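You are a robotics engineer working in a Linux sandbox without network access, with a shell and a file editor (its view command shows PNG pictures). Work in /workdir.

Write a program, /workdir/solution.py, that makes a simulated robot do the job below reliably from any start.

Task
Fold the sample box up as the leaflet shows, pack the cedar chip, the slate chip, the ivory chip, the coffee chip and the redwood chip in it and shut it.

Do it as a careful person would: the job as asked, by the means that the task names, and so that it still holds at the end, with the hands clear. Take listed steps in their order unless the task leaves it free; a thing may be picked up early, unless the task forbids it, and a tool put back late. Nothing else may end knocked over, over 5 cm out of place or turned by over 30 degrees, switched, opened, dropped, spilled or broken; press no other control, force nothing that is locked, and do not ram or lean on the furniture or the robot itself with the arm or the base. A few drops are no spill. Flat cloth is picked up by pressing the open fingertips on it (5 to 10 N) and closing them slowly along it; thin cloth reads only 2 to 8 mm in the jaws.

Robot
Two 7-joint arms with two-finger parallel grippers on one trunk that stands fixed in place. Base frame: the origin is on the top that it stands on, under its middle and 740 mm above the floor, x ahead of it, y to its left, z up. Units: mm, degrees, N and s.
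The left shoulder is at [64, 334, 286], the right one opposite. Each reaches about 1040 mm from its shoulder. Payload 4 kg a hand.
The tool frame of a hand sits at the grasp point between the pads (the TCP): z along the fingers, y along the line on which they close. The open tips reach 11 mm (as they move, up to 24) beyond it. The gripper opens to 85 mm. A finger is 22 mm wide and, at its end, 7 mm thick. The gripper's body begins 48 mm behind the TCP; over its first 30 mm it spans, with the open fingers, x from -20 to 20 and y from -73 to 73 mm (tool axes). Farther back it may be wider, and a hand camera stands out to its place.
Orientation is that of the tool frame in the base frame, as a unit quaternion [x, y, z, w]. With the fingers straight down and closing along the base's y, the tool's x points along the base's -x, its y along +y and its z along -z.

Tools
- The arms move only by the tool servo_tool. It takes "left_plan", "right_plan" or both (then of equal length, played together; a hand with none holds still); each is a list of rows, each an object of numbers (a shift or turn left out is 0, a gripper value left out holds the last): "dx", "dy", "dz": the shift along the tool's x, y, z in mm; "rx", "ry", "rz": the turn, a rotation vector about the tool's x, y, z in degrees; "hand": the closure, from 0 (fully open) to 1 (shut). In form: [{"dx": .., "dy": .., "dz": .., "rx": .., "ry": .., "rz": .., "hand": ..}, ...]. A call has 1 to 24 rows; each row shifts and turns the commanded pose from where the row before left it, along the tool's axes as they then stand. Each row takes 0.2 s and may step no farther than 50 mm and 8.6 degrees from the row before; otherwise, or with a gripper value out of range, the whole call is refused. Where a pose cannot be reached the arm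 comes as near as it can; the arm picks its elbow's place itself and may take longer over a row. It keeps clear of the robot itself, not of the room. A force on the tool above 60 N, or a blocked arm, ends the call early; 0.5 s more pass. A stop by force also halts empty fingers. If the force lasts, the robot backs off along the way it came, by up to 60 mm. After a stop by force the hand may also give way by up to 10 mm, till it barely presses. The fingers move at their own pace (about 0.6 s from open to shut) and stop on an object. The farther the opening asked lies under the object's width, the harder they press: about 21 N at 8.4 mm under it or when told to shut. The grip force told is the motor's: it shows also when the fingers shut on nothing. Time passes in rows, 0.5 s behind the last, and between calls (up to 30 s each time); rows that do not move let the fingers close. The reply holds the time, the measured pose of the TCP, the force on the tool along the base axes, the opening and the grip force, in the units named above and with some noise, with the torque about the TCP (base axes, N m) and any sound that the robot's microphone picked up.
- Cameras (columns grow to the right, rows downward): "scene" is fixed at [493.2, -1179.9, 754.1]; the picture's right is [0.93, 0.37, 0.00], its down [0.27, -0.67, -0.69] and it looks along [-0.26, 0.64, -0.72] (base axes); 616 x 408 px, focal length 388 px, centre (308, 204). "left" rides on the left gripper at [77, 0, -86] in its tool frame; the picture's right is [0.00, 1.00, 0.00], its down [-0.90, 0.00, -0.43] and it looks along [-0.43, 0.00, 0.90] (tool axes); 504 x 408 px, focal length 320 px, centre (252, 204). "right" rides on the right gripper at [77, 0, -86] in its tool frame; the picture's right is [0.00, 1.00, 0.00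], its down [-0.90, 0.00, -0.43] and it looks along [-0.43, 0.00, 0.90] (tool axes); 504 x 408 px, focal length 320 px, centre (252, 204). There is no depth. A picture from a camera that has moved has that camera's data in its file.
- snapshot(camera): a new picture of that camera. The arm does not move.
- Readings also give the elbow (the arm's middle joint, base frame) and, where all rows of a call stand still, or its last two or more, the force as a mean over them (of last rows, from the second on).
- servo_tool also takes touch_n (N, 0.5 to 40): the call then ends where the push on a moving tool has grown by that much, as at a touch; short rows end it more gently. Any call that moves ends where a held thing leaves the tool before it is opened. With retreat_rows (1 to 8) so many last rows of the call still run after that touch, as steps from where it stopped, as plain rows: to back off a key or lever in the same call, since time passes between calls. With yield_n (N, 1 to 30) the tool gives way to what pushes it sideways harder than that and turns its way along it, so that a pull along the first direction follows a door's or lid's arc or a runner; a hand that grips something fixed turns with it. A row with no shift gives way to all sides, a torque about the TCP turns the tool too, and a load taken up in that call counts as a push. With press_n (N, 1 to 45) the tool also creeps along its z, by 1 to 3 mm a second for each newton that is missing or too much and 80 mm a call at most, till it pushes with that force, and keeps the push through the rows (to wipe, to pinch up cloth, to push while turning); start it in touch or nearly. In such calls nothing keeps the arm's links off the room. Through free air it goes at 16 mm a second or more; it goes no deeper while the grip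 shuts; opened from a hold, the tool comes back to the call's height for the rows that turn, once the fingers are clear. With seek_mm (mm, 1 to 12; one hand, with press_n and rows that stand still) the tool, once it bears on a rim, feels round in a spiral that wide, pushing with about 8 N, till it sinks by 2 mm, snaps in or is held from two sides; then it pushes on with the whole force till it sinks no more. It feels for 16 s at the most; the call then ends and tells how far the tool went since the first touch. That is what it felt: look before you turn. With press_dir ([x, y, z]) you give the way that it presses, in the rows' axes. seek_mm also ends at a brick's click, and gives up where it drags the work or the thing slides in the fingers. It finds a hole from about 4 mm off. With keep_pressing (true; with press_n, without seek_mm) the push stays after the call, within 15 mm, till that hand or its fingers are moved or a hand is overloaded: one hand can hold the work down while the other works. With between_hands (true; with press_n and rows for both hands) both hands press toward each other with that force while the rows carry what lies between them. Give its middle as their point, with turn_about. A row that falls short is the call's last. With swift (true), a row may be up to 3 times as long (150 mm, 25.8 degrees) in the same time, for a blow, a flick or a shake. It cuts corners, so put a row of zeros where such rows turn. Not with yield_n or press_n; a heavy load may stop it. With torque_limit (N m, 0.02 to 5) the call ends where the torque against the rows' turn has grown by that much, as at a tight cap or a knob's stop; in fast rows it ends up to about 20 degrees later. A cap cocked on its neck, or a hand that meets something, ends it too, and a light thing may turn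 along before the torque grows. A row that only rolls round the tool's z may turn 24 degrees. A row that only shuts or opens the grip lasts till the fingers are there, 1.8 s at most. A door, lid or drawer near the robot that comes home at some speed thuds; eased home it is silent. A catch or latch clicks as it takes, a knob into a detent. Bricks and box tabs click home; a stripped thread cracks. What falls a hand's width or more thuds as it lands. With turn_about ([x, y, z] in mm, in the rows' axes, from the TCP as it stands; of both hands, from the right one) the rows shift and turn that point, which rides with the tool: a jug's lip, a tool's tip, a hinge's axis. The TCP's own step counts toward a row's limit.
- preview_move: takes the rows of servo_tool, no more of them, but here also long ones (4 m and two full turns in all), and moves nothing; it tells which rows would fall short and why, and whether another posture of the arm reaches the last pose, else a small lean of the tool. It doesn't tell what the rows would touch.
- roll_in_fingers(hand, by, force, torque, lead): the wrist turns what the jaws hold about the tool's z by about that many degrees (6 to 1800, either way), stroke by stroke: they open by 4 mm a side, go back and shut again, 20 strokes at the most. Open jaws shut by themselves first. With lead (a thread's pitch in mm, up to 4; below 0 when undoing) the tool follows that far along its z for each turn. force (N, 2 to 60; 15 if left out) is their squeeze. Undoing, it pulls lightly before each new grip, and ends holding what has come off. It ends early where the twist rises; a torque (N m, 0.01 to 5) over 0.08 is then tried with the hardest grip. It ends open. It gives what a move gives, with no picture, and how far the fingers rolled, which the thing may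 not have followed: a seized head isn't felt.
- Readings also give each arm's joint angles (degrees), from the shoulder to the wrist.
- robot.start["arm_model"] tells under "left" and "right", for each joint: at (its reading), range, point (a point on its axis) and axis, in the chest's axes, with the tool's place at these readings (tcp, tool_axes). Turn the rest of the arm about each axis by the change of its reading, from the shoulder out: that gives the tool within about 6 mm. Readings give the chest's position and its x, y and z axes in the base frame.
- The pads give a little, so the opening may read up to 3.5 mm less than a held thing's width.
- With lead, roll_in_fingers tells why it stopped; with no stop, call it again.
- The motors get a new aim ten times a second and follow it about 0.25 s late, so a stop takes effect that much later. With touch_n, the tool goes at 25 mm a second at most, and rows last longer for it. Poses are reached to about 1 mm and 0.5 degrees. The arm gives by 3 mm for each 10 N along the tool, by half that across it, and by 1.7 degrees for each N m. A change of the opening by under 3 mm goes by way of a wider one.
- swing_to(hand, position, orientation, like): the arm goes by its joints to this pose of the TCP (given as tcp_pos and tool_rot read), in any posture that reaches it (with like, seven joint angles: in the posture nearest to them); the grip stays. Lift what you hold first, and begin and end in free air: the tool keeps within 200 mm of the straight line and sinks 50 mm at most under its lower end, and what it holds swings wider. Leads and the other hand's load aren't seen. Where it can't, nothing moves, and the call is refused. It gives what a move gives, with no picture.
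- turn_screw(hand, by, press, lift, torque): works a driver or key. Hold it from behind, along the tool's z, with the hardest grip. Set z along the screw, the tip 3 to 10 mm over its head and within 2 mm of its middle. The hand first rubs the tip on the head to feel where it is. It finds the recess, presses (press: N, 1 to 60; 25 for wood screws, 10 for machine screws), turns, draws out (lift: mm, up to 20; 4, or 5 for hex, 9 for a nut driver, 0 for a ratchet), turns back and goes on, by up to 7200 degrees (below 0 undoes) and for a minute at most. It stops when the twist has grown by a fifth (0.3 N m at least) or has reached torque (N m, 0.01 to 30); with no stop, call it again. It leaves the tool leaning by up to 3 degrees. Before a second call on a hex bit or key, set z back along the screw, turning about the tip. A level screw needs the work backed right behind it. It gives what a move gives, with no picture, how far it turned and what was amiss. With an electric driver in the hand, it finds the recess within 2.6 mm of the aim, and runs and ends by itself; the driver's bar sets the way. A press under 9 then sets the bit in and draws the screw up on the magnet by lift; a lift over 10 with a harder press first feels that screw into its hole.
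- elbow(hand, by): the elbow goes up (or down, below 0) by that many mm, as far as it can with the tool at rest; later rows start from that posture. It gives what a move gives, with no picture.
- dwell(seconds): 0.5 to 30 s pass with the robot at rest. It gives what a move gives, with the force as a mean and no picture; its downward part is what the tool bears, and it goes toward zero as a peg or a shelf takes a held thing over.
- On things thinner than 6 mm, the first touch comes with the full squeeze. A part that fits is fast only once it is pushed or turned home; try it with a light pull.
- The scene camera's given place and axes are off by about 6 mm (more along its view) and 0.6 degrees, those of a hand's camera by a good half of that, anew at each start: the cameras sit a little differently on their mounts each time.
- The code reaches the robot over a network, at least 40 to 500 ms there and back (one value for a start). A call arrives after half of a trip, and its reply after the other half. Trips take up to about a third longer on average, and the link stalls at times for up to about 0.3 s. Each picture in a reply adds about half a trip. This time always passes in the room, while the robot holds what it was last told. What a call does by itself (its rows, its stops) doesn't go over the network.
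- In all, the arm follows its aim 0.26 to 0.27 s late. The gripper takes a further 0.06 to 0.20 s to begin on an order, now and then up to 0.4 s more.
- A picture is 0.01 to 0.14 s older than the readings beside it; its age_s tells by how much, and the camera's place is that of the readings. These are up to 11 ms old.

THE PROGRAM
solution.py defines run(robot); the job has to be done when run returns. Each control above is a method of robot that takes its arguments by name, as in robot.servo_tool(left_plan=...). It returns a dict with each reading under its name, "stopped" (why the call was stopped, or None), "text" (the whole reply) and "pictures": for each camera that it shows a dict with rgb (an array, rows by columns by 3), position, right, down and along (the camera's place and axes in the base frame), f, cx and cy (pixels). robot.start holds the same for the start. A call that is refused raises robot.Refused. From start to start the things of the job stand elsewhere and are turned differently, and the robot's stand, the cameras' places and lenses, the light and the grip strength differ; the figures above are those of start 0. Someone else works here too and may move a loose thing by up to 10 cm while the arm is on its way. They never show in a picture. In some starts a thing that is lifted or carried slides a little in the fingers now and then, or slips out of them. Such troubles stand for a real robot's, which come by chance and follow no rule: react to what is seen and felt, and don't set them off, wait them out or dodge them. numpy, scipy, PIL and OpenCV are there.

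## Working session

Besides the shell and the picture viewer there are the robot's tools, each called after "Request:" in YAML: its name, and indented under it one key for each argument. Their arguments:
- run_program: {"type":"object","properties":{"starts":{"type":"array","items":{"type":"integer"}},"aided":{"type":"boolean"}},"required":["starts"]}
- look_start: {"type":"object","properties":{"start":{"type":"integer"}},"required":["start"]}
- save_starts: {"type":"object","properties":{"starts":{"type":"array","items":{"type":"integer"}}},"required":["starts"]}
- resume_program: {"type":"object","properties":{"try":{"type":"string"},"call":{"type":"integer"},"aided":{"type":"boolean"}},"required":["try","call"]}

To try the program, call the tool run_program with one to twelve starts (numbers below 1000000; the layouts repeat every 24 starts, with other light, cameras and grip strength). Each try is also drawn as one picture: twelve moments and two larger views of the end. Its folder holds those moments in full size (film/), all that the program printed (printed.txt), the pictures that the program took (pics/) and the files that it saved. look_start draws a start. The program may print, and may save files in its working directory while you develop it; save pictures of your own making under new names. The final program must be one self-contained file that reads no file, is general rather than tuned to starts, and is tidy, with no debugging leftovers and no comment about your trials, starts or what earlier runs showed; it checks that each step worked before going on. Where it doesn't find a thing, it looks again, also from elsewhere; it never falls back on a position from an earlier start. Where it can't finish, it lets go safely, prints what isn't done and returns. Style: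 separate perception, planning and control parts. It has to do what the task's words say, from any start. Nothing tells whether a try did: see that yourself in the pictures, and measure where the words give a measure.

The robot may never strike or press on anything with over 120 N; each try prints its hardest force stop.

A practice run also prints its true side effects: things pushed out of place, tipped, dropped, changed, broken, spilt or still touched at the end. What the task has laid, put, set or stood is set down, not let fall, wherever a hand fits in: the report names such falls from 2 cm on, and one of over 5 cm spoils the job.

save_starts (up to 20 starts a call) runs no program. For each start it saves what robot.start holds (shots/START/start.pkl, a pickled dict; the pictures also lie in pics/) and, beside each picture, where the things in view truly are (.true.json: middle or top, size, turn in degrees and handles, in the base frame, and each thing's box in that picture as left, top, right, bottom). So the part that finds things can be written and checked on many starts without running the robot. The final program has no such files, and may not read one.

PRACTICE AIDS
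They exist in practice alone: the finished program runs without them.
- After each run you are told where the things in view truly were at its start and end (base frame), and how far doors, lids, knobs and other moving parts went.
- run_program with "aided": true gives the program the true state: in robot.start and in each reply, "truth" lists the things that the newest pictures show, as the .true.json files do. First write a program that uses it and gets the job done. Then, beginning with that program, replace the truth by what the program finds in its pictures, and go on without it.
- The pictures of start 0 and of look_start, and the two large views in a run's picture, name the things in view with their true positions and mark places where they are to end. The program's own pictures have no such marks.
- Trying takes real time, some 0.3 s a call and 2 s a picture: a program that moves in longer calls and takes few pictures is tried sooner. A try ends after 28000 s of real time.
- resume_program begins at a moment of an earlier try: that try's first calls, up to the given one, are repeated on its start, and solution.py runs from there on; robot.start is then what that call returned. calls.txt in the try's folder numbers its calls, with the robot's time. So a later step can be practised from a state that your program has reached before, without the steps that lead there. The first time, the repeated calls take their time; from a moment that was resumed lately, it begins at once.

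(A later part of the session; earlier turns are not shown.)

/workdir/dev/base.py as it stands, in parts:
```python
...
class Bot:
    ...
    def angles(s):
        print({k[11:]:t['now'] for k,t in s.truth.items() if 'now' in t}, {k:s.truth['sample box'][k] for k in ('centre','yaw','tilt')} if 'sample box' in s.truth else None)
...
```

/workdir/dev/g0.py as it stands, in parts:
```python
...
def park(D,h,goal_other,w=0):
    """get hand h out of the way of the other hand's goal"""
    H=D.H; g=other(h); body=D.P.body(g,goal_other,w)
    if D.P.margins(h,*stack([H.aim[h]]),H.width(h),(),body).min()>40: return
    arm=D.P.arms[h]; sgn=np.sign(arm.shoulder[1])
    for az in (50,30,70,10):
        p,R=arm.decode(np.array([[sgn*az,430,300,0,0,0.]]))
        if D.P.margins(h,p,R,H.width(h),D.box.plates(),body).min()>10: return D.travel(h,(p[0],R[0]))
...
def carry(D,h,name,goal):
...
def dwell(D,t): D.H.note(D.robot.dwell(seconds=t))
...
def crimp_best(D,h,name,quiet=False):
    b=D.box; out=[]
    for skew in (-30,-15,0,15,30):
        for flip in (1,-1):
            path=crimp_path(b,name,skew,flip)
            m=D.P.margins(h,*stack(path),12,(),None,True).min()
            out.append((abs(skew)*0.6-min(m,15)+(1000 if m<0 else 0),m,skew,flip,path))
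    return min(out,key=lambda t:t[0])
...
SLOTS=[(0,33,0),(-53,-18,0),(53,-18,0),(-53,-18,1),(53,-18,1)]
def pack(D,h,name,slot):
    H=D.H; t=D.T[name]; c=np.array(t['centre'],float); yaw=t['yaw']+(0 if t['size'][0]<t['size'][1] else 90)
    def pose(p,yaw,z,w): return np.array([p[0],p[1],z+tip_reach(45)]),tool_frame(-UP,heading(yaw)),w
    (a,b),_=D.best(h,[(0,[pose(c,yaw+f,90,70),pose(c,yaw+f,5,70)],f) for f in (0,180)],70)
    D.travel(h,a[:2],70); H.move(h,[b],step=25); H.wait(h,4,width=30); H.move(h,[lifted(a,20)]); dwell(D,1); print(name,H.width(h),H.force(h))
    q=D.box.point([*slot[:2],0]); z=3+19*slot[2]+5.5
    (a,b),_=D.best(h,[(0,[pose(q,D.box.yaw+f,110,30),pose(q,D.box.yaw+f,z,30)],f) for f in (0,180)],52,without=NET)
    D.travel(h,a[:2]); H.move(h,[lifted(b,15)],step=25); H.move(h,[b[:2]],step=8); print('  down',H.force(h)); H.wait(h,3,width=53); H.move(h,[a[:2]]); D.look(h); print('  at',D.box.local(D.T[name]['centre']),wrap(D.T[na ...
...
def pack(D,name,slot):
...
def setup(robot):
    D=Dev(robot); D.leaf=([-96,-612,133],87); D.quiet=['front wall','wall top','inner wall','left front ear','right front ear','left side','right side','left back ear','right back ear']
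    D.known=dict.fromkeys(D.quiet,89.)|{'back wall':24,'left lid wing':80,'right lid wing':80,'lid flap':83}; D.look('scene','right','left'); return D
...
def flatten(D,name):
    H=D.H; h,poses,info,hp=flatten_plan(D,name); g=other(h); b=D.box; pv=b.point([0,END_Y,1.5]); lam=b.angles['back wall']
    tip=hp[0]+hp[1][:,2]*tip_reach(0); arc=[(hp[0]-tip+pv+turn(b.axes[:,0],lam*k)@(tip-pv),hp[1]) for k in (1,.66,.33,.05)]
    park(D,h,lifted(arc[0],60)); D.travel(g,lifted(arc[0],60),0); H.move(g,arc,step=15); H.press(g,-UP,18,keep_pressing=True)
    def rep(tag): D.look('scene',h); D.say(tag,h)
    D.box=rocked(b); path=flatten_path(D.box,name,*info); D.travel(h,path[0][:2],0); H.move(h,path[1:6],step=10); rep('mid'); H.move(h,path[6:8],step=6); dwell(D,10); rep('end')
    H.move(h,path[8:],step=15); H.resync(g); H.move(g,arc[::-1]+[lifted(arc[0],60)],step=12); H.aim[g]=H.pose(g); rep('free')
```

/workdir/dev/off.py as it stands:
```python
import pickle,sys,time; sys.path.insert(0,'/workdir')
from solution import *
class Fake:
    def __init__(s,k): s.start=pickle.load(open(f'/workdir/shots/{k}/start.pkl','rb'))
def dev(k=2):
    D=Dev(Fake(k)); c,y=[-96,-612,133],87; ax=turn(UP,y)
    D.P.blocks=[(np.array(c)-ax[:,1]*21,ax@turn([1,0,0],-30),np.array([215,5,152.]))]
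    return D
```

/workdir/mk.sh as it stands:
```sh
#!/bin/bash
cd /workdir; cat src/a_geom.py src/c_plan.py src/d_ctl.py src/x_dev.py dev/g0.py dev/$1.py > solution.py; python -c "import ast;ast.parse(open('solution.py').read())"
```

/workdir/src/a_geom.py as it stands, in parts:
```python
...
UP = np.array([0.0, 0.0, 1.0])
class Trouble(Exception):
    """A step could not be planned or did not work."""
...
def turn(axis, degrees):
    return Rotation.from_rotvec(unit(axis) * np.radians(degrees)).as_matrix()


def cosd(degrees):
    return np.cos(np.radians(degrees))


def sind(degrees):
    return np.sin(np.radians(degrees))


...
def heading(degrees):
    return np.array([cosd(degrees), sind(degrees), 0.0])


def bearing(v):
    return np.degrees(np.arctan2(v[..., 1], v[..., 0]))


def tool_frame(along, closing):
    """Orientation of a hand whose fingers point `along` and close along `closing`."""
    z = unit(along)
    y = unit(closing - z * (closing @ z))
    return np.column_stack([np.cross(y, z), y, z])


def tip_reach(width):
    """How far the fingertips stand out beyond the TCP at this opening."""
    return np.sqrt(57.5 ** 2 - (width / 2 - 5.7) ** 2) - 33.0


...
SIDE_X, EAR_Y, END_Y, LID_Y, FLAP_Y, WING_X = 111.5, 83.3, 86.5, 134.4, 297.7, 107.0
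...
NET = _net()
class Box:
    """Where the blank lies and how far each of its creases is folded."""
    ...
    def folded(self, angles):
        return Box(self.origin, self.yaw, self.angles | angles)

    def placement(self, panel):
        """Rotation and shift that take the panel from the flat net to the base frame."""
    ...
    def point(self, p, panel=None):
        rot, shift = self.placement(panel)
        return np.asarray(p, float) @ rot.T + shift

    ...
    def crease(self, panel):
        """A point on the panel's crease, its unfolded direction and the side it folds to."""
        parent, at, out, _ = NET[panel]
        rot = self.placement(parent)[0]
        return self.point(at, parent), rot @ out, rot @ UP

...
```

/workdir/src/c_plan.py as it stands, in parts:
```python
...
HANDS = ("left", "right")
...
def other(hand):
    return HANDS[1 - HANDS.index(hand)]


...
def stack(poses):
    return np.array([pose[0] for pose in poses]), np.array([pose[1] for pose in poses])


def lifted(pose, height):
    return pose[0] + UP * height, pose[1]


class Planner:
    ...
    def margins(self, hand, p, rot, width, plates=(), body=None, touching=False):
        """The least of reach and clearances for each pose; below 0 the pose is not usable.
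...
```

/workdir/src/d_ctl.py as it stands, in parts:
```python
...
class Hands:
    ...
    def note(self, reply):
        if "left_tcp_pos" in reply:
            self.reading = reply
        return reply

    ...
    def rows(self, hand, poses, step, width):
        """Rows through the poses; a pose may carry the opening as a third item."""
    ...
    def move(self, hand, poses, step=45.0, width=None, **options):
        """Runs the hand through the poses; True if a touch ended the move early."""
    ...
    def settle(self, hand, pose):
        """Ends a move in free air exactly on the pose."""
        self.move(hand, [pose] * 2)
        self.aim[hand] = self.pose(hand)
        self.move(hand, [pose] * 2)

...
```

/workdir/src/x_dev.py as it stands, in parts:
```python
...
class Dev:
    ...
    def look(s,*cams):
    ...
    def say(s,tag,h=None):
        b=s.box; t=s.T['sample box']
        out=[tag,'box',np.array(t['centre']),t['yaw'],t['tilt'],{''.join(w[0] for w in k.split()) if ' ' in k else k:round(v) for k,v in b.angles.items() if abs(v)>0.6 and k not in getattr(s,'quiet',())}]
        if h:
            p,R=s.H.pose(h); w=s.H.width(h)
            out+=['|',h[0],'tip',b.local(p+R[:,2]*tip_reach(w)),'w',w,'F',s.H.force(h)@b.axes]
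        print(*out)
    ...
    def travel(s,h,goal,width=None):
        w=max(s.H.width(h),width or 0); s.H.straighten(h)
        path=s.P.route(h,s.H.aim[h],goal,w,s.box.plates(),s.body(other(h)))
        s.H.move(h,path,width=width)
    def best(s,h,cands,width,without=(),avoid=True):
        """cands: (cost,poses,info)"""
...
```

Request:
resume_program:
  try: "066_start2"
  call: 723
  aided: true

```text
start 2: the program ran to its end; ended at 1373 s after 58 calls; force stops 0; side effects: none; picture: runs/067_start2/film.png
truly, at the start (base frame, mm): sample box middle [285.0, -547.0, 2.0], turned -179.0 degrees; cedar chip middle [235.0, -258.0, 10.0], turned -21.0 degrees; sample box inside top [285.0, -548.0, 3.0], turned -179.0 degrees; slate chip middle [335.0, -249.0, 10.0], turned -178.0 degrees; ivory chip middle [273.0, -144.0, 10.0], turned 155.0 degrees; coffee chip middle [152.0, -151.0, 10.0], turned -4.0 degrees; redwood chip middle [144.0, -254.0, 10.0], turned -98.0 degrees; sample box left side middle [420.0, -544.0, 2.0], turned to 0.0 degrees (shut 90.0, open 0.0); sample box left back ear middle [422.0, -654.0, 2.0], turned to 0.0 degrees (shut 90.0, open 0.0); sample box left front ear middle [418.0, -431.0, 2.0], turned to -0.0 degrees (shut 90.0, open 0.0); sample box left lid wing middle [415.0, -763.0, 2.0], turned to 0.0 degrees (shut 90.0, open 0.0); sample box back wall middle [287.0, -657.0, 2.0], turned to -0.0 degrees (shut 90.0, open 0.0); sample box front wall middle [282.0, -436.0, 2.0], turned to -0.0 degrees (shut 90.0, open 0.0); sample box lid middle [289.0, -763.0, 2.0], turned to 0.0 degrees (shut 90.0, open 0.0); sample box wall top middle [282.0, -408.0, 2.0], turned to -0.0 degrees (shut 90.0,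 open 0.0); sample box inner wall middle [281.0, -382.0, 2.0], turned to -0.0 degrees (shut 90.0, open 0.0)
truly, at the end (base frame, mm): sample box middle [280.0, -430.0, 2.0], turned -161.0 degrees; slate chip middle [225.0, -434.0, 13.0], turned 19.0 degrees; ivory chip middle [226.0, -439.0, 32.0], turned 19.0 degrees; coffee chip middle [326.0, -404.0, 32.0], turned -161.0 degrees; redwood chip middle [325.0, -398.0, 13.0], turned 19.0 degrees; sample box lid flap middle [295.0, -473.0, 185.0], turned to 98.4 degrees (shut 90.0, open 0.0); sample box lid middle [309.0, -514.0, 117.0], turned to 56.5 degrees (shut 90.0, open 0.0); sample box wall top middle [252.0, -351.0, 50.0], turned to 84.0 degrees (shut 90.0, open 0.0); sample box back wall middle [313.0, -526.0, 21.0], turned to 52.5 degrees (shut 90.0, open 0.0); sample box inner wall middle [254.0, -355.0, 27.0], turned to 95.1 degrees (shut 90.0, open 0.0); sample box right side middle [175.0, -467.0, 26.0], turned to 89.9 degrees (shut 90.0, open 0.0); sample box left side middle [385.0, -393.0, 26.0], turned to 89.8 degrees (shut 90.0, open 0.0); sample box front wall middle [251.0, -348.0, 26.0], turned to 89.4 degrees (shut 90.0, open 0.0); sample box left front ear middle [330.0, -324.0, 26.0], turned to 89.6 degrees (shut 90.0, open 0.0)
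truly, parts that move: sample box left side turns from 90 (shut) to 0 (open) degrees: 0 at the start, 0 to 90 on the way, 89.8 at the end; sample box left back ear turns from 90 (shut) to 0 (open) degrees: 0 at the start, 0 to 90 on the way, 90 at the end; sample box left front ear turns from 90 (shut) to 0 (open) degrees: -0 at the start, -0 to 89.6 on the way, 89.6 at the end; sample box left lid wing turns from 90 (shut) to 0 (open) degrees: 0 at the start, 0 to 158.2 on the way, 94.3 at the end; sample box back wall turns from 90 (shut) to 0 (open) degrees: -0 at the start, -0 to 90.5 on the way, 52.5 at the end; sample box front wall turns from 90 (shut) to 0 (open) degrees: -0 at the start, -0 to 89.4 on the way, 89.4 at the end; sample box lid turns from 90 (shut) to 0 (open) degrees: 0 at the start, -1.2 to 91.4 on the way, 56.5 at the end; sample box wall top turns from 90 (shut) to 0 (open) degrees: -0 at the start, -0 to 84 on the way, 84 at the end
: 99, 'rs': 90, 'rbe': 90, 'rlw': 96, 'ls': 90, 'lbe': 90, 'llw': 94} | r tip [  0.2  52.1 125.7] w 0.0 F [0.2 2.1 1.5]
8 box [ 280. -430.    2.] -161.0 0 {'bw': 90, 'lid': 39, 'lf': 99, 'rs': 90, 'rbe': 90, 'rlw': 96, 'ls': 90, 'lbe': 90, 'llw': 94} | r tip [  0.1  44.  105.9] w 0.0 F [-1.1  0.5  1.5]
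9 box [ 280. -430.    2.] -161.0 0 {'bw': 90, 'lid': 47, 'lf': 99, 'rs': 90, 'rbe': 90, 'rlw': 96, 'ls': 90, 'lbe': 90, 'llw': 94} | r tip [ 0.1 39.2 96.6] w 0.0 F [0.1 0.1 2.7]
10 box [ 280. -430.    2.] -161.0 0 {'bw': 90, 'lid': 52, 'lf': 99, 'rs': 90, 'rbe': 90, 'rlw': 96, 'ls': 90, 'lbe': 90, 'llw': 94} | r tip [ 0.2 38.4 90.3] w 0.0 F [-0.7  0.7  2.6]
11 box [ 280. -430.    2.] -161.0 0 {'bw': 90, 'lid': 57, 'lf': 99, 'rs': 90, 'rbe': 90, 'rlw': 96, 'ls': 90, 'lbe': 90, 'llw': 94} | r tip [ 1.  37.6 84. ] w 0.0 F [-1.   0.5  2. ]
12 box [ 280. -430.    2.] -161.0 0 {'bw': 90, 'lid': 62, 'lf': 99, 'rs': 90, 'rbe': 90, 'rlw': 96, 'ls': 90, 'lbe': 90, 'llw': 94} | r tip [ 0.8 35.6 77.7] w 0.0 F [-0.7  1.3  2.5]
13 box [ 280. -430.    2.] -161.0 0 {'bw': 90, 'lid': 68, 'lf': 99, 'rs': 90, 'rbe': 90, 'rlw': 96, 'ls': 90, 'lbe': 90, 'llw': 94} | r tip [ 0.8 34.6 71.9] w 0.0 F [-0.3  0.5  2.9]
14 box [ 280. -430.    2.] -161.0 0 {'bw': 90, 'lid': 74, 'lf': 99, 'rs': 90, 'rbe': 90, 'rlw': 96, 'ls': 90, 'lbe': 90, 'llw': 94} | r tip [ 1.1 34.7 65.5] w 0.0 F [-0.1 -0.8  2.5]
15 box [ 280. -430.    2.] -161.0 0 {'bw': 90, 'lid': 81, 'lf': 99, 'rs': 90, 'rbe': 90, 'rlw': 96, 'ls': 90, 'lbe': 90, 'llw': 94} | r tip [ 0.7 34.6 59. ] w 0.0 F [ 0.2 -1.3  2.4]
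16 box [ 280. -430.    2.] -161.0 0 {'bw': 89, 'lid': 87, 'lf': 98, 'rs': 90, 'rbe': 90, 'rlw': 96, 'ls': 90, 'lbe': 90, 'llw': 94} | r tip [ 0.8 35.6 55.1] w 0.0 F [ 1.4 -0.   3.2]
17 box [ 280. -430.    2.] -161.0 0 {'bw': 89, 'lid': 91, 'lf': 98, 'rs': 90, 'rbe': 90, 'rlw': 96, 'ls': 90, 'lbe': 90, 'llw': 94} | r tip [ 0.9 35.5 51.2] w 0.0 F [ 0.6 -0.6  1.3]
held box [ 280. -430.    2.] -161.0 0 {'bw': 89, 'lid': 91, 'lf': 98, 'rs': 90, 'rbe': 90, 'rlw': 96, 'ls': 90, 'lbe': 90, 'llw': 94} | r tip [ 0.8 35.7 51. ] w 0.0 F [-0.5  0.3  2. ]
free box [ 280. -430.    2.] -161.0 0 {'bw': 52, 'lid': 56, 'lf': 98, 'rs': 90, 'rbe': 90, 'rlw': 96, 'ls': 90, 'lbe': 90, 'llw': 94} | r tip [  0.9  33.3 215.4] w 0.0 F [-0.9  0.1  0.9]
later box [ 280. -430.    2.] -161.0 0 {'bw': 52, 'lid': 56, 'lf': 98, 'rs': 90, 'rbe': 90, 'rlw': 96, 'ls': 90, 'lbe': 90, 'llw': 94} | r tip [  1.   33.4 215. ] w 0.0 F [ 0.5 -0.8 -0.4]
[]
```

```bash
cd /workdir; sed -n 8,16p runs/054_start2/calls.txt >/dev/null; awk '$1>=276 && $1<=288' runs/054_start2/calls.txt | tr '\n' ';'
cat >> dev/g0.py <<'E'
def crimp_path(b,name,skew,flip,m0=45,end=100,depth=23):
    L=40 if 'wing' in name else 38; lam=b.angles['back wall']; c5=b.angles['lid']; f0=b.angles[name]
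    def pose(phi,m=0,w=0,k=1,back=0):
        s=b.folded({'back wall':lam*k+2*(1-k),'lid':c5*k}); c,e,n=s.crease(name)
        if 'wing' in name: c=c+s.placement('lid')[0][:,1]*8
        u=e*cosd(phi)+n*sind(phi); v=n*cosd(phi)-e*sind(phi)
        zt=-(e*cosd(phi+m)+n*sind(phi+m)); y=n*cosd(phi+m)-e*sind(phi+m)
        R=turn(y,skew)@tool_frame(zt,flip*y); tip=c+u*(L-depth/cosd(m)+9*abs(sind(skew)))+v*1.5-y*max(w,3)/2
        return tip-R[:,2]*(tip_reach(max(w,3))+back),R,w
    M=max(m0-f0,0) if 'wing' in name else 35
    path=[pose(f0,M,45,back=70),pose(f0,M,45,back=2)]+[pose(f0+M-m,m,depth*sind(m)/cosd(m)+3 if m else 0) for m in np.linspace(M,0,5)]+[pose(f0+M)]*2
    path+=[pose(p,k=k) for p,k in ((70,0.5),(90,0),(95,0),(end+10,0))]+[pose(90,k=0),pose(70,k=0.3),pose(65)]
    p,R,_=path[-1]
    return path+[(p,R,35)]*3+[(p-R[:,2]*70,R,35)]
def crimp(D,h,name):
    H=D.H; _,m,skew,flip,path=crimp_best(D,h,name); print(' crimp',name,m,skew,flip)
    if m<-12: raise Trouble('crimp')
    def rep(tag): D.look('scene',h); D.say(tag,h)
    park(D,other(h),path[0][:2],45); D.travel(h,path[0][:2],45); H.move(h,path[1:2],step=15)
    H.move(h,path[2:9],step=10); H.move(h,path[9:13],step=15); dwell(D,5); rep('end')
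    H.move(h,path[13:],step=15); rep('free')
def pinch_path(b,s,lean,pitch,flip,along=125,d=17,pull=15):
    name='right lid wing' if s>0 else 'left lid wing'; X,Y=b.axes[:,0],b.axes[:,1]
    R=turn(X,pitch)@turn(Y,s*lean)@tool_frame(-UP,flip*Y); c4,c5=b.angles['back wall'],b.angles['lid']
    def pose(c4,c5,phi,out=0,up=0,fwd=0):
        p=b.folded({'back wall':c4,'lid':c5,name:phi}).point([s*(WING_X+d),LID_Y+along,0],name)
        tip=p+X*s*(out+11*cosd(lean))-UP*(11*sind(lean)-up)-Y*fwd
        return tip-R[:,2]*tip_reach(0),R
    f0=b.angles[name]
    path=[pose(c4,c5,f0,30,90),pose(c4,c5,f0,30),pose(c4,c5,f0),pose(c4,c5,102)]
    path+=[pose(c4+(90-c4)*k,c5+(12-c5)*k,102,fwd=pull*k/2) for k in (.2,.4,.6,.8,1)]+[pose(90,t,102,fwd=pull*np.interp(t,[12,40],[.5,1])) for t in (25,38,50,62,73)]
    return path+[pose(90,73,102,25,fwd=pull),pose(90,73,102,30,90,fwd=pull)]
def pinch_plan(D):
    b=D.box; best=None
    for s in (1,-1):
        ch={}
        for h,ss in zip(HANDS,(s,-s)):
            c=[(abs(lean-20)*.3+abs(pitch)*.3,pinch_path(b,ss,lean,pitch,flip),(ss,lean,pitch,flip)) for lean in (15,25,35) for pitch in (-20,-10,0,10,20) for flip in (1,-1)]
            c=[(k-min(m,15)+1000*(m<0),p,i) for k,p,i in c for m in [D.P.margins(h,*stack(p),0,(),None,True).min()]]
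            ch[h]=min(c,key=lambda t:t[0])
        k=sum(v[0] for v in ch.values())
        if not best or k<best[0]: best=(k,ch)
    print('pinch',round(best[0]),[v[2] for v in best[1].values()]); return {h:v[1] for h,v in best[1].items()}
def both(D,paths,step=10):
    H=D.H; rows={h:[] for h in HANDS}
    for k in range(len(paths['left'])):
        n=max(len(H.rows(h,[paths[h][k]],step,None)) for h in HANDS)
        for h in HANDS:
            a,b=H.aim[h],paths[h][k]; rows[h]+=[r for r,_ in H.rows(h,[(a[0]+(b[0]-a[0])*t,b[1]) for t in np.arange(1,n+1)/n],50,None)]; H.aim[h]=b
    for k in range(0,len(rows['left']),24): H.note(D.robot.servo_tool(left_plan=rows['left'][k:k+24],right_plan=rows['right'][k:k+24]))
def pinch(D):
    H=D.H; P=pinch_plan(D)
    park(D,'left',P['right'][0]); D.travel('right',P['right'][0],0); D.travel('left',P['left'][0],0)
    for h in HANDS: H.settle(h,P[h][1])
    for ks in ((2,3),(4,5),(6,7,8),(9,),(10,),(11,),(12,),(13,),(14,),(15,)):
        both(D,{h:[P[h][k] for k in ks] for h in HANDS}); D.look('scene','right'); D.say(ks[-1],'right')
def tuck(D,h):
    H=D.H; b=D.box
    path,_=D.best(h,[(abs(pt),[(b.point([0,-40,z])-R[:,2]*tip_reach(0),R) for z in (150,90,52)],(pt,roll)) for pt in (0,10,20) for roll in range(0,360,90) for R in [turn(np.cross(heading(bearing(b.origin-D.P.arms[h].foot)),UP),-pt)@tool_frame(-UP,heading(b.yaw+roll))]],0,without=NET)
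    park(D,other(h),path[0]); D.travel(h,path[0],0); H.move(h,path[1:2]); H.move(h,path[2:],step=8,touch_n=10); dwell(D,10); D.look('scene',h); D.say('held',h)
    H.move(h,[lifted(H.aim[h],15)],step=5); H.move(h,[lifted(H.aim[h],150)]); D.look('scene',h); D.say('free',h); dwell(D,20); D.look('scene',h); D.say('later',h)
E
cat > dev/g2.py <<'E'
def run(robot):
    D=setup(robot); D.known={k:v for k,v in D.known.items() if 'lid' not in k}; D.look('scene','right')
    for n in ('left lid wing','right lid wing'): D.look(); crimp(D,'right',n)
    carry(D,'right','right side',Box((190,-590),268)); D.look(); crimp(D,'right','lid flap')
    carry(D,'right','right side',Box((122,-535),266)); D.look(); flatten(D,'lid flap')
    carry(D,'right','left side',Box((300,-490),200))
    D.look()
    for n,s in zip(('cedar','redwood','slate','coffee','ivory'),SLOTS): pack(D,n+' chip',s)
    D.look(); D.say('end')
E
sed -i 's/dwell(D,1); print(name,H.width(h),H.force(h))//; s/ print(.  down.,H.force(h));//' dev/g0.py; sed -i 's/H.move(h,\[lifted(a,20)\]); $/H.move(h,[lifted(a,20)])/' dev/g0.py
./mk.sh g2; cat > dev/m2.py <<'E'
import sys; sys.path.insert(0,'dev'); exec(open('dev/off.py').read())
D=dev(2)
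A={'left side':88,'right side':88,'left front ear':90,'right front ear':90,'left back ear':88,'right back ear':88,'front wall':90,'wall top':90,'inner wall':90,'back wall':24,'left lid wing':55,'right lid wing':55,'lid flap':97}
for p in ((280,-520,275),(300,-450,270),(300,-520,290),(300,-450,250)):
    D.box=Box(p[:2],p[2],A); pinch_plan(D)
A|={'left lid wing':0,'right lid wing':0,'lid flap':0}
for p,n in (((249,-503,195),'left lid wing'),((249,-503,195),'right lid wing'),((190,-590,268),'lid flap')):
    D.box=Box(p[:2],p[2],A); print(crimp_best(D,'right',n)[1:3])
E
python dev/m2.py
```

```text
276 524.0 s servo_tool;277 524.2 s snapshot;278 524.5 s snapshot;279 527.8 s servo_tool;280 529.3 s elbow;281 531.0 s servo_tool;282 532.8 s servo_tool;283 533.0 s snapshot;284 533.2 s snapshot;285 535.5 s servo_tool;286 535.7 s snapshot;287 536.0 s snapshot;288 538.0 s servo_tool;pinch -9 [(-1, 35, -10, 1), (1, 15, 0, -1)]
pinch -14 [(-1, 25, 0, 1), (1, 15, 0, 1)]
pinch -22 [(-1, 25, -10, -1), (1, 15, 0, -1)]
pinch 1005 [(-1, 35, 20, 1), (1, 15, 0, 1)]
(np.float64(13.470932999107326), 0)
(np.float64(23.5447813280931), 15)
(np.float64(11.44722692953751), 30)
```

```bash
cd /workdir && wc -l src/* dev/* && cat mk.sh
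```

```text
  159 src/a_geom.py
  210 src/c_plan.py
  118 src/d_ctl.py
   54 src/x_dev.py
   66 dev/base.py
   30 dev/e1.py
   19 dev/e2.py
   35 dev/e3.py
   39 dev/e4.py
   36 dev/e5.py
   12 dev/e6.py
    8 dev/e7.py
   38 dev/f1.py
   15 dev/f2.py
   17 dev/f3.py
  480 dev/g0.py
   28 dev/g1.py
    9 dev/g2.py
   20 dev/g3.py
   26 dev/j1.py
    7 dev/j2.py
   20 dev/m1.py
    8 dev/m2.py
    8 dev/off.py
   11 dev/sheet.py
   12 dev/view.py
 1485 total
#!/bin/bash
cd /workdir; cat src/a_geom.py src/c_plan.py src/d_ctl.py src/x_dev.py dev/g0.py dev/$1.py > solution.py; python -c "import ast;ast.parse(open('solution.py').read())"
```

```bash
cd /workdir && cat src/a_geom.py src/c_plan.py
```

```text
"""Folds the sample box, packs the five chips and shuts the lid.

Parts: geometry (the blank's net), perception, planning, control, and the job itself.
Lengths are in mm, angles in degrees, forces in N.
"""
import itertools

import cv2
import numpy as np
from scipy.spatial.transform import Rotation

# ======================================================================================
# Geometry
# ======================================================================================

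UP = np.array([0.0, 0.0, 1.0])


class Trouble(Exception):
    """A step could not be planned or did not work."""


def unit(v):
    v = np.asarray(v, float)
    return v / np.maximum(np.linalg.norm(v, axis=-1, keepdims=True), 1e-9)


def dot(a, b):
    return np.sum(a * b, axis=-1)


def turn(axis, degrees):
    return Rotation.from_rotvec(unit(axis) * np.radians(degrees)).as_matrix()


def cosd(degrees):
    return np.cos(np.radians(degrees))


def sind(degrees):
    return np.sin(np.radians(degrees))


def wrap(degrees, period=360.0):
    return (degrees + period / 2) % period - period / 2


def heading(degrees):
    return np.array([cosd(degrees), sind(degrees), 0.0])


def bearing(v):
    return np.degrees(np.arctan2(v[..., 1], v[..., 0]))


def tool_frame(along, closing):
    """Orientation of a hand whose fingers point `along` and close along `closing`."""
    z = unit(along)
    y = unit(closing - z * (closing @ z))
    return np.column_stack([np.cross(y, z), y, z])


def tip_reach(width):
    """How far the fingertips stand out beyond the TCP at this opening."""
    return np.sqrt(57.5 ** 2 - (width / 2 - 5.7) ** 2) - 33.0


CARD = 3.0
WALL = 48.0
SIDE_X, EAR_Y, END_Y, LID_Y, FLAP_Y, WING_X = 111.5, 83.3, 86.5, 134.4, 297.7, 107.0


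def _net():
    """The flat blank: panel -> (parent, point on its crease, direction away from it, outline).

    The origin is the middle of the base, X runs to the right side and Y towards the lid.
    """
    def strip(half, y0, y1):
        return [(-half, y0), (half, y0), (half, y1), (-half, y1)]

    inner = [(109.5, -141.5), (106.5, -186.5), (80, -186.5), (78, -189.3), (48.5, -189.3), (46.5, -186.5)]
    net = {
        "base": (None, (0, 0), (0, 1), strip(SIDE_X, -END_Y, END_Y)),
        "front wall": ("base", (0, -END_Y), (0, -1), strip(SIDE_X, -END_Y, -134.6)),
        "wall top": ("front wall", (0, -134.6), (0, -1), strip(110.0, -134.6, -141.5)),
        "inner wall": ("wall top", (0, -141.5), (0, -1), inner + [(-x, y) for x, y in inner[::-1]]),
        "back wall": ("base", (0, END_Y), (0, 1), strip(SIDE_X, END_Y, LID_Y)),
        "lid": ("back wall", (0, LID_Y), (0, 1), strip(WING_X, LID_Y, FLAP_Y)),
        "lid flap": ("lid", (0, FLAP_Y), (0, 1), [(-102, FLAP_Y), (102, FLAP_Y), (90, 336), (-90, 336)]),
    }
    for word, s in (("right", 1), ("left", -1)):
        def mirrored(points):
            return [(s * x, y) for x, y in points]

        side = word + " side"
        net[side] = ("base", (s * SIDE_X, 0), (s, 0),
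                     mirrored([(SIDE_X, -EAR_Y), (159.5, -EAR_Y), (159.5, EAR_Y), (SIDE_X, EAR_Y)]))
        net[word + " front ear"] = (side, (s * 136, -EAR_Y), (0, -1), mirrored(
            [(114.5, -EAR_Y), (114.5, -142), (147.5, -142), (157.5, -123.5), (157.5, -EAR_Y)]))
        net[word + " back ear"] = (side, (s * 136, EAR_Y), (0, 1), mirrored(
            [(114.5, EAR_Y), (114.5, 137.5), (147.5, 137.5), (157.5, 118.5), (157.5, EAR_Y)]))
        net[word + " lid wing"] = ("lid", (s * WING_X, 225), (s, 0), mirrored(
            [(WING_X, 140), (117, 146), (126, 152), (137, 167), (146.8, 185), (146.5, 275), (WING_X, 290)]))
    return {name: (parent, np.array([*at, CARD / 2]), np.array([*out, 0.0]), np.array(outline, float))
            for name, (parent, at, out, outline) in net.items()}


NET = _net()


class Box:
    """Where the blank lies and how far each of its creases is folded."""

    def __init__(self, origin, yaw, angles=None):
        self.origin = np.array([origin[0], origin[1], 0.0])
        self.yaw = float(yaw)
        self.angles = dict.fromkeys(NET, 0.0) | (angles or {})
        self.axes = turn(UP, self.yaw)
        self._placed = {None: (self.axes, self.origin)}

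    def folded(self, angles):
        return Box(self.origin, self.yaw, self.angles | angles)

    def placement(self, panel):
        """Rotation and shift that take the panel from the flat net to the base frame."""
        if panel not in self._placed:
            parent, at, out, _ = NET[panel]
            rot, shift = self.placement(parent)
            own = turn(np.cross(out, UP), self.angles[panel])
            self._placed[panel] = rot @ own, shift + rot @ (at - own @ at)
        return self._placed[panel]

    def point(self, p, panel=None):
        rot, shift = self.placement(panel)
        return np.asarray(p, float) @ rot.T + shift

    def local(self, p):
        return (np.asarray(p, float) - self.origin) @ self.axes

    def outline(self, panel, height=CARD / 2):
        flat = NET[panel][3]
        return self.point(np.column_stack([flat, np.full(len(flat), height)]), panel)

    def crease(self, panel):
        """A point on the panel's crease, its unfolded direction and the side it folds to."""
        parent, at, out, _ = NET[panel]
        rot = self.placement(parent)[0]
        return self.point(at, parent), rot @ out, rot @ UP

    def plates(self, without=()):
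        """The panels as rectangles (middle, axes, half sizes)."""
        plates = []
        for panel, (_, _, _, flat) in NET.items():
            if panel not in without:
                low, high = flat.min(0), flat.max(0)
                plates.append((self.point([*(low + high) / 2, CARD / 2], panel), self.placement(panel)[0],
                               np.array([*(high - low) / 2, CARD / 2])))
        return plates


# ======================================================================================
# Planning
# ======================================================================================

HANDS = ("left", "right")
UPPER_ARM, FOREARM, WRIST = 420.8, 314.3, 309.5
OPEN = 85.3


def other(hand):
    return HANDS[1 - HANDS.index(hand)]


def hand_spheres(width):
    """Spheres (x, y, z, radius) that cover a hand in its tool frame; the first four are the fingers."""
    y, tip, k = width / 2, tip_reach(width), width / OPEN
    finger = [(0, y + 4, tip - 9, 9), (0, y + 6, tip - 26, 11), (0, y + 18, tip - 49, 16),
              (0, 36 + 26 * k, -42 - 13 * k, 16), (0, 47 + 10 * k, -60 - 20 * k, 16),
              (0, 18, -68, 21), (58, 18, -152, 26)]
    pairs = [(x, s * y, z, r) for x, y, z, r in finger for s in (1, -1)]
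    trunk = [(0, 0, z, 41) for z in (-120, -155, -190, -225)] + [(0, 0, -265, 47), (0, 0, -WRIST, 50)]
    return np.array(pairs + trunk + [(-43, 0, -103, 27), (80, 0, -100, 26)], float)


class Arm:
    """Reach and shape of one arm with its elbow up, for many tool poses at once."""

    def __init__(self, start, hand):
        model, chest = start["arm_model"][hand], np.array(start["chest position"])
        self.points, self.axes, self.zero = chest + model["point"], unit(model["axis"]), np.array(model["at"])
        self.tcp, self.tool = chest + model["tcp"], np.array(model["tool_axes"]).T
        self.shoulder = np.array([*self.points[0, :2], self.points[1, 2]])
        self.foot = self.shoulder * [1, 1, 0]

    def forward(self, joints):
        """Tool pose, Jacobian (m, rad) and elbow at these joint angles."""
        turns = Rotation.from_rotvec(self.axes * (joints - self.zero)[:, None], degrees=True).as_matrix()
        rot, shift, axes, points = np.eye(3), np.zeros(3), [], []
        for own, axis, point in zip(turns, self.axes, self.points):
            axes.append(rot @ axis)
            points.append(rot @ point + shift)
            rot, shift = rot @ own, shift + rot @ (point - own @ point)
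        p = rot @ self.tcp + shift
        return p, rot @ self.tool, np.hstack([np.cross(axes, p - points) / 1000, axes]).T, points[3]

    def follow(self, joints, pose):
        """The joint angles and elbow with which the servo, moving the joints least, gets to a near pose."""
        for share in (0.5, 1.0, 1.0):
            p, rot, jacobian, _ = self.forward(joints)
            error = np.r_[(pose[0] - p) / 1000, Rotation.from_matrix(pose[1] @ rot.T).as_rotvec()] * share
            joints = joints + np.degrees(jacobian.T @ np.linalg.solve(jacobian @ jacobian.T + 1e-4 * np.eye(6), error))
        return joints, self.forward(joints)[3]

    def joints(self, pose):
        """The joint angles of the elbow-up posture."""
        elbow, wrist, (twist, bend, roll) = self.posture(*pose)
        upper, fore, sign = unit(elbow - self.shoulder), unit(wrist - elbow), self.axes[0, 2]
        return np.array([sign * bearing(wrist - self.shoulder), np.degrees(np.arccos(upper[2])), 0,
                         np.degrees(np.arccos(upper @ fore)), -sign * twist, bend, -sign * roll])

    def posture(self, p, rot):
        """Elbow, wrist and the wrist's three joint angles."""
        z = rot[..., 2]
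        wrist = p - WRIST * z
        span = np.linalg.norm(wrist - self.shoulder, axis=-1, keepdims=True)
        u = (wrist - self.shoulder) / span
        across = unit(np.cross(UP, u))
        along = np.minimum((UPPER_ARM ** 2 - FOREARM ** 2 + span ** 2) / (2 * span), UPPER_ARM)
        elbow = self.shoulder + along * u + np.sqrt(UPPER_ARM ** 2 - along ** 2) * np.cross(u, across)
        fore = unit(wrist - elbow)
        bend_axis = unit(np.cross(fore, z))
        zero = np.cross(z, bend_axis)
        twist = np.arctan2(dot(np.cross(across, bend_axis), fore), dot(across, bend_axis))
        bend = np.arccos(np.clip(dot(fore, z), -1, 1))
        roll = np.arctan2(dot(np.cross(zero, rot[..., 0]), z), dot(zero, rot[..., 0]))
        return elbow, wrist, np.degrees([twist, bend, roll])

    def slack(self, p, rot):
        """How far each pose is from the arm's limits, in mm or half degrees; below 0 it is out of reach."""
        _, wrist, (twist, bend, roll) = self.posture(p, rot)
        arm = wrist - self.shoulder
        span = np.linalg.norm(arm, axis=-1)
        return np.min([span - 262, 718 - span, np.hypot(arm[..., 0], arm[..., 1]) - 150,
                       2 * (140 - abs(twist)), bend - 18, 2 * (113 - bend), 2 * (168 - abs(roll)),
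                       2 * (165 - abs(bearing(arm)))], axis=0)

    def spheres(self, p, rot, width):
        """Centres (pose, sphere, xyz) and radii of the spheres that cover the hand and the arm."""
        hand = hand_spheres(width)
        elbow, wrist, _ = self.posture(p, rot)
        links = [wrist + (elbow - wrist) * t for t in (0.2, 0.4, 0.6, 0.8, 1.0)]
        links += [elbow + (self.shoulder - elbow) * t for t in (0.2, 0.4, 0.6, 0.8)]
        centres = np.concatenate([p[:, None] + np.einsum("nij,kj->nki", rot, hand[:, :3]), np.stack(links, 1)], 1)
        return centres, np.concatenate([hand[:, 3], [52, 55, 58, 62, 68, 66, 62, 58, 55]])

    def column(self):
        return np.array([self.foot + UP * z for z in np.arange(20, 301, 40)]), np.full(8, 52.0)

    def encode(self, pose):
        """Coordinates in which a straight line between two reachable poses stays reachable."""
        p, rot = pose
        _, wrist, (_, _, roll) = self.posture(p, rot)
        arm = wrist - self.shoulder
        z = turn(UP, -bearing(arm)) @ rot[:, 2]
        lean = unit(z[:2]) * np.degrees(np.arccos(np.clip(-z[2], -1, 1)))
        return np.array([bearing(arm), np.hypot(*arm[:2]), p[2], *lean, roll])

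    def decode(self, q):
        azimuth, radius, height, lean, roll = q[:, 0], q[:, 1], q[:, 2], q[:, 3:5], q[:, 5]
        tilt = np.linalg.norm(lean, axis=1)
        swing = Rotation.from_rotvec(np.outer(azimuth, UP), degrees=True)
        z = swing.apply(np.column_stack([unit(lean) * sind(tilt)[:, None], -cosd(tilt)]))
        p = self.foot + swing.apply(np.outer(radius, [1, 0, 0])) + WRIST * z
        p[:, 2] = height
        x = unit(np.cross(swing.apply([0, 1, 0]), z))
        rot = np.stack([x, np.cross(z, x), z], -1)
        extra = roll - self.posture(p, rot)[2][2]
        return p, rot @ Rotation.from_rotvec(np.outer(extra, UP), degrees=True).as_matrix()


def plate_gap(centres, radii, plates):
    """Least gap between spheres and blocks (middle, axes, half sizes), for each pose."""
    gap = np.full(len(centres), 1e3)
    for middle, axes, half in plates:
        outside = np.maximum(abs((centres - middle) @ axes) - half, 0)
        gap = np.minimum(gap, (np.linalg.norm(outside, axis=-1) - radii).min(1))
    return gap


def sphere_gap(centres, radii, body):
    """Least gap between spheres and a resting body of spheres, for each pose."""
    flat = centres.reshape(-1, 3)
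    squared = dot(flat, flat)[:, None] + dot(body[0], body[0]) - 2 * flat @ body[0].T
    gaps = (np.sqrt(np.maximum(squared, 0)) - body[1]).min(1)
    return (gaps.reshape(centres.shape[:2]) - radii).min(1)


def stack(poses):
    return np.array([pose[0] for pose in poses]), np.array([pose[1] for pose in poses])


def lifted(pose, height):
    return pose[0] + UP * height, pose[1]


class Planner:
    """Picks tool poses and paths that the arms reach without touching anything unasked."""

    def __init__(self, start):
        self.arms = {hand: Arm(start, hand) for hand in HANDS}
        self.blocks = []
        self.rng = np.random.default_rng(0)

    def body(self, hand, pose, width):
        centres, radii = self.arms[hand].spheres(*stack([pose]), width)
        return centres[0], radii

    def margins(self, hand, p, rot, width, plates=(), body=None, touching=False):
        """The least of reach and clearances for each pose; below 0 the pose is not usable.

        With `touching` the fingers are meant to touch the table and the plates.
        """
        arm = self.arms[hand]
        centres, radii = arm.spheres(p, rot, width)
        skip = 4 if touching else 0
        own = len(radii) - 6
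        margins = [arm.slack(p, rot),
                   3 * ((centres[:, skip:, 2] - radii[skip:]).min(1) - 5),
                   plate_gap(centres, radii, self.blocks) - 8,
                   3 * (plate_gap(centres[:, skip:], radii[skip:], plates) - (0 if touching else 10)),
                   sphere_gap(centres[:, :own], radii[:own], arm.column()) - 15,
                   sphere_gap(centres, radii, self.arms[other(hand)].column()) - 15]
        if body is not None:
            margins.append(sphere_gap(centres, radii, body) - 15)
        return np.min(margins, axis=0)

    def route(self, hand, start, goal, width, plates, body):
        """Poses along a free path between two poses in free air."""
        arm = self.arms[hand]
        a, b = arm.encode(start), arm.encode(goal)
        scale = np.array([7.0, 1, 1, 5, 5, 4])
        ends = self.margins(hand, *stack([start, goal]), width, plates, body)
        need = min(0.0, ends.min() - 3)

        def sampled(points):
            legs = [np.linspace(u, v, int(np.linalg.norm((v - u) * scale) / 25) + 2)[1:]
                    for u, v in zip(points, points[1:])]
            return arm.decode(np.concatenate(legs))

        def raised(q, height):
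            return np.array([q[0], q[1], max(q[2], height), *q[3:]])

        def detours():
            yield []
            for height in (150, 220, 300, 380):
                yield [raised(a, height), raised(b, height)]
            for spread in np.linspace(0.3, 1.5, 400):
                middle = (a + b) / 2 + self.rng.normal(size=6) * [25, 120, 80, 15, 15, 30] * spread
                middle = raised(middle, 150)
                yield [middle]
                yield [raised(a + (middle - a) * self.rng.random(6), 120), middle,
                       raised(b + (middle - b) * self.rng.random(6), 120)]

        for via in detours():
            p, rot = sampled([a, *via, b])
            if self.margins(hand, p, rot, width, plates, body).min() >= need:
                return list(zip(p, rot))[:-1] + [goal]
        raise Trouble(f"no free path for the {hand} hand")
```

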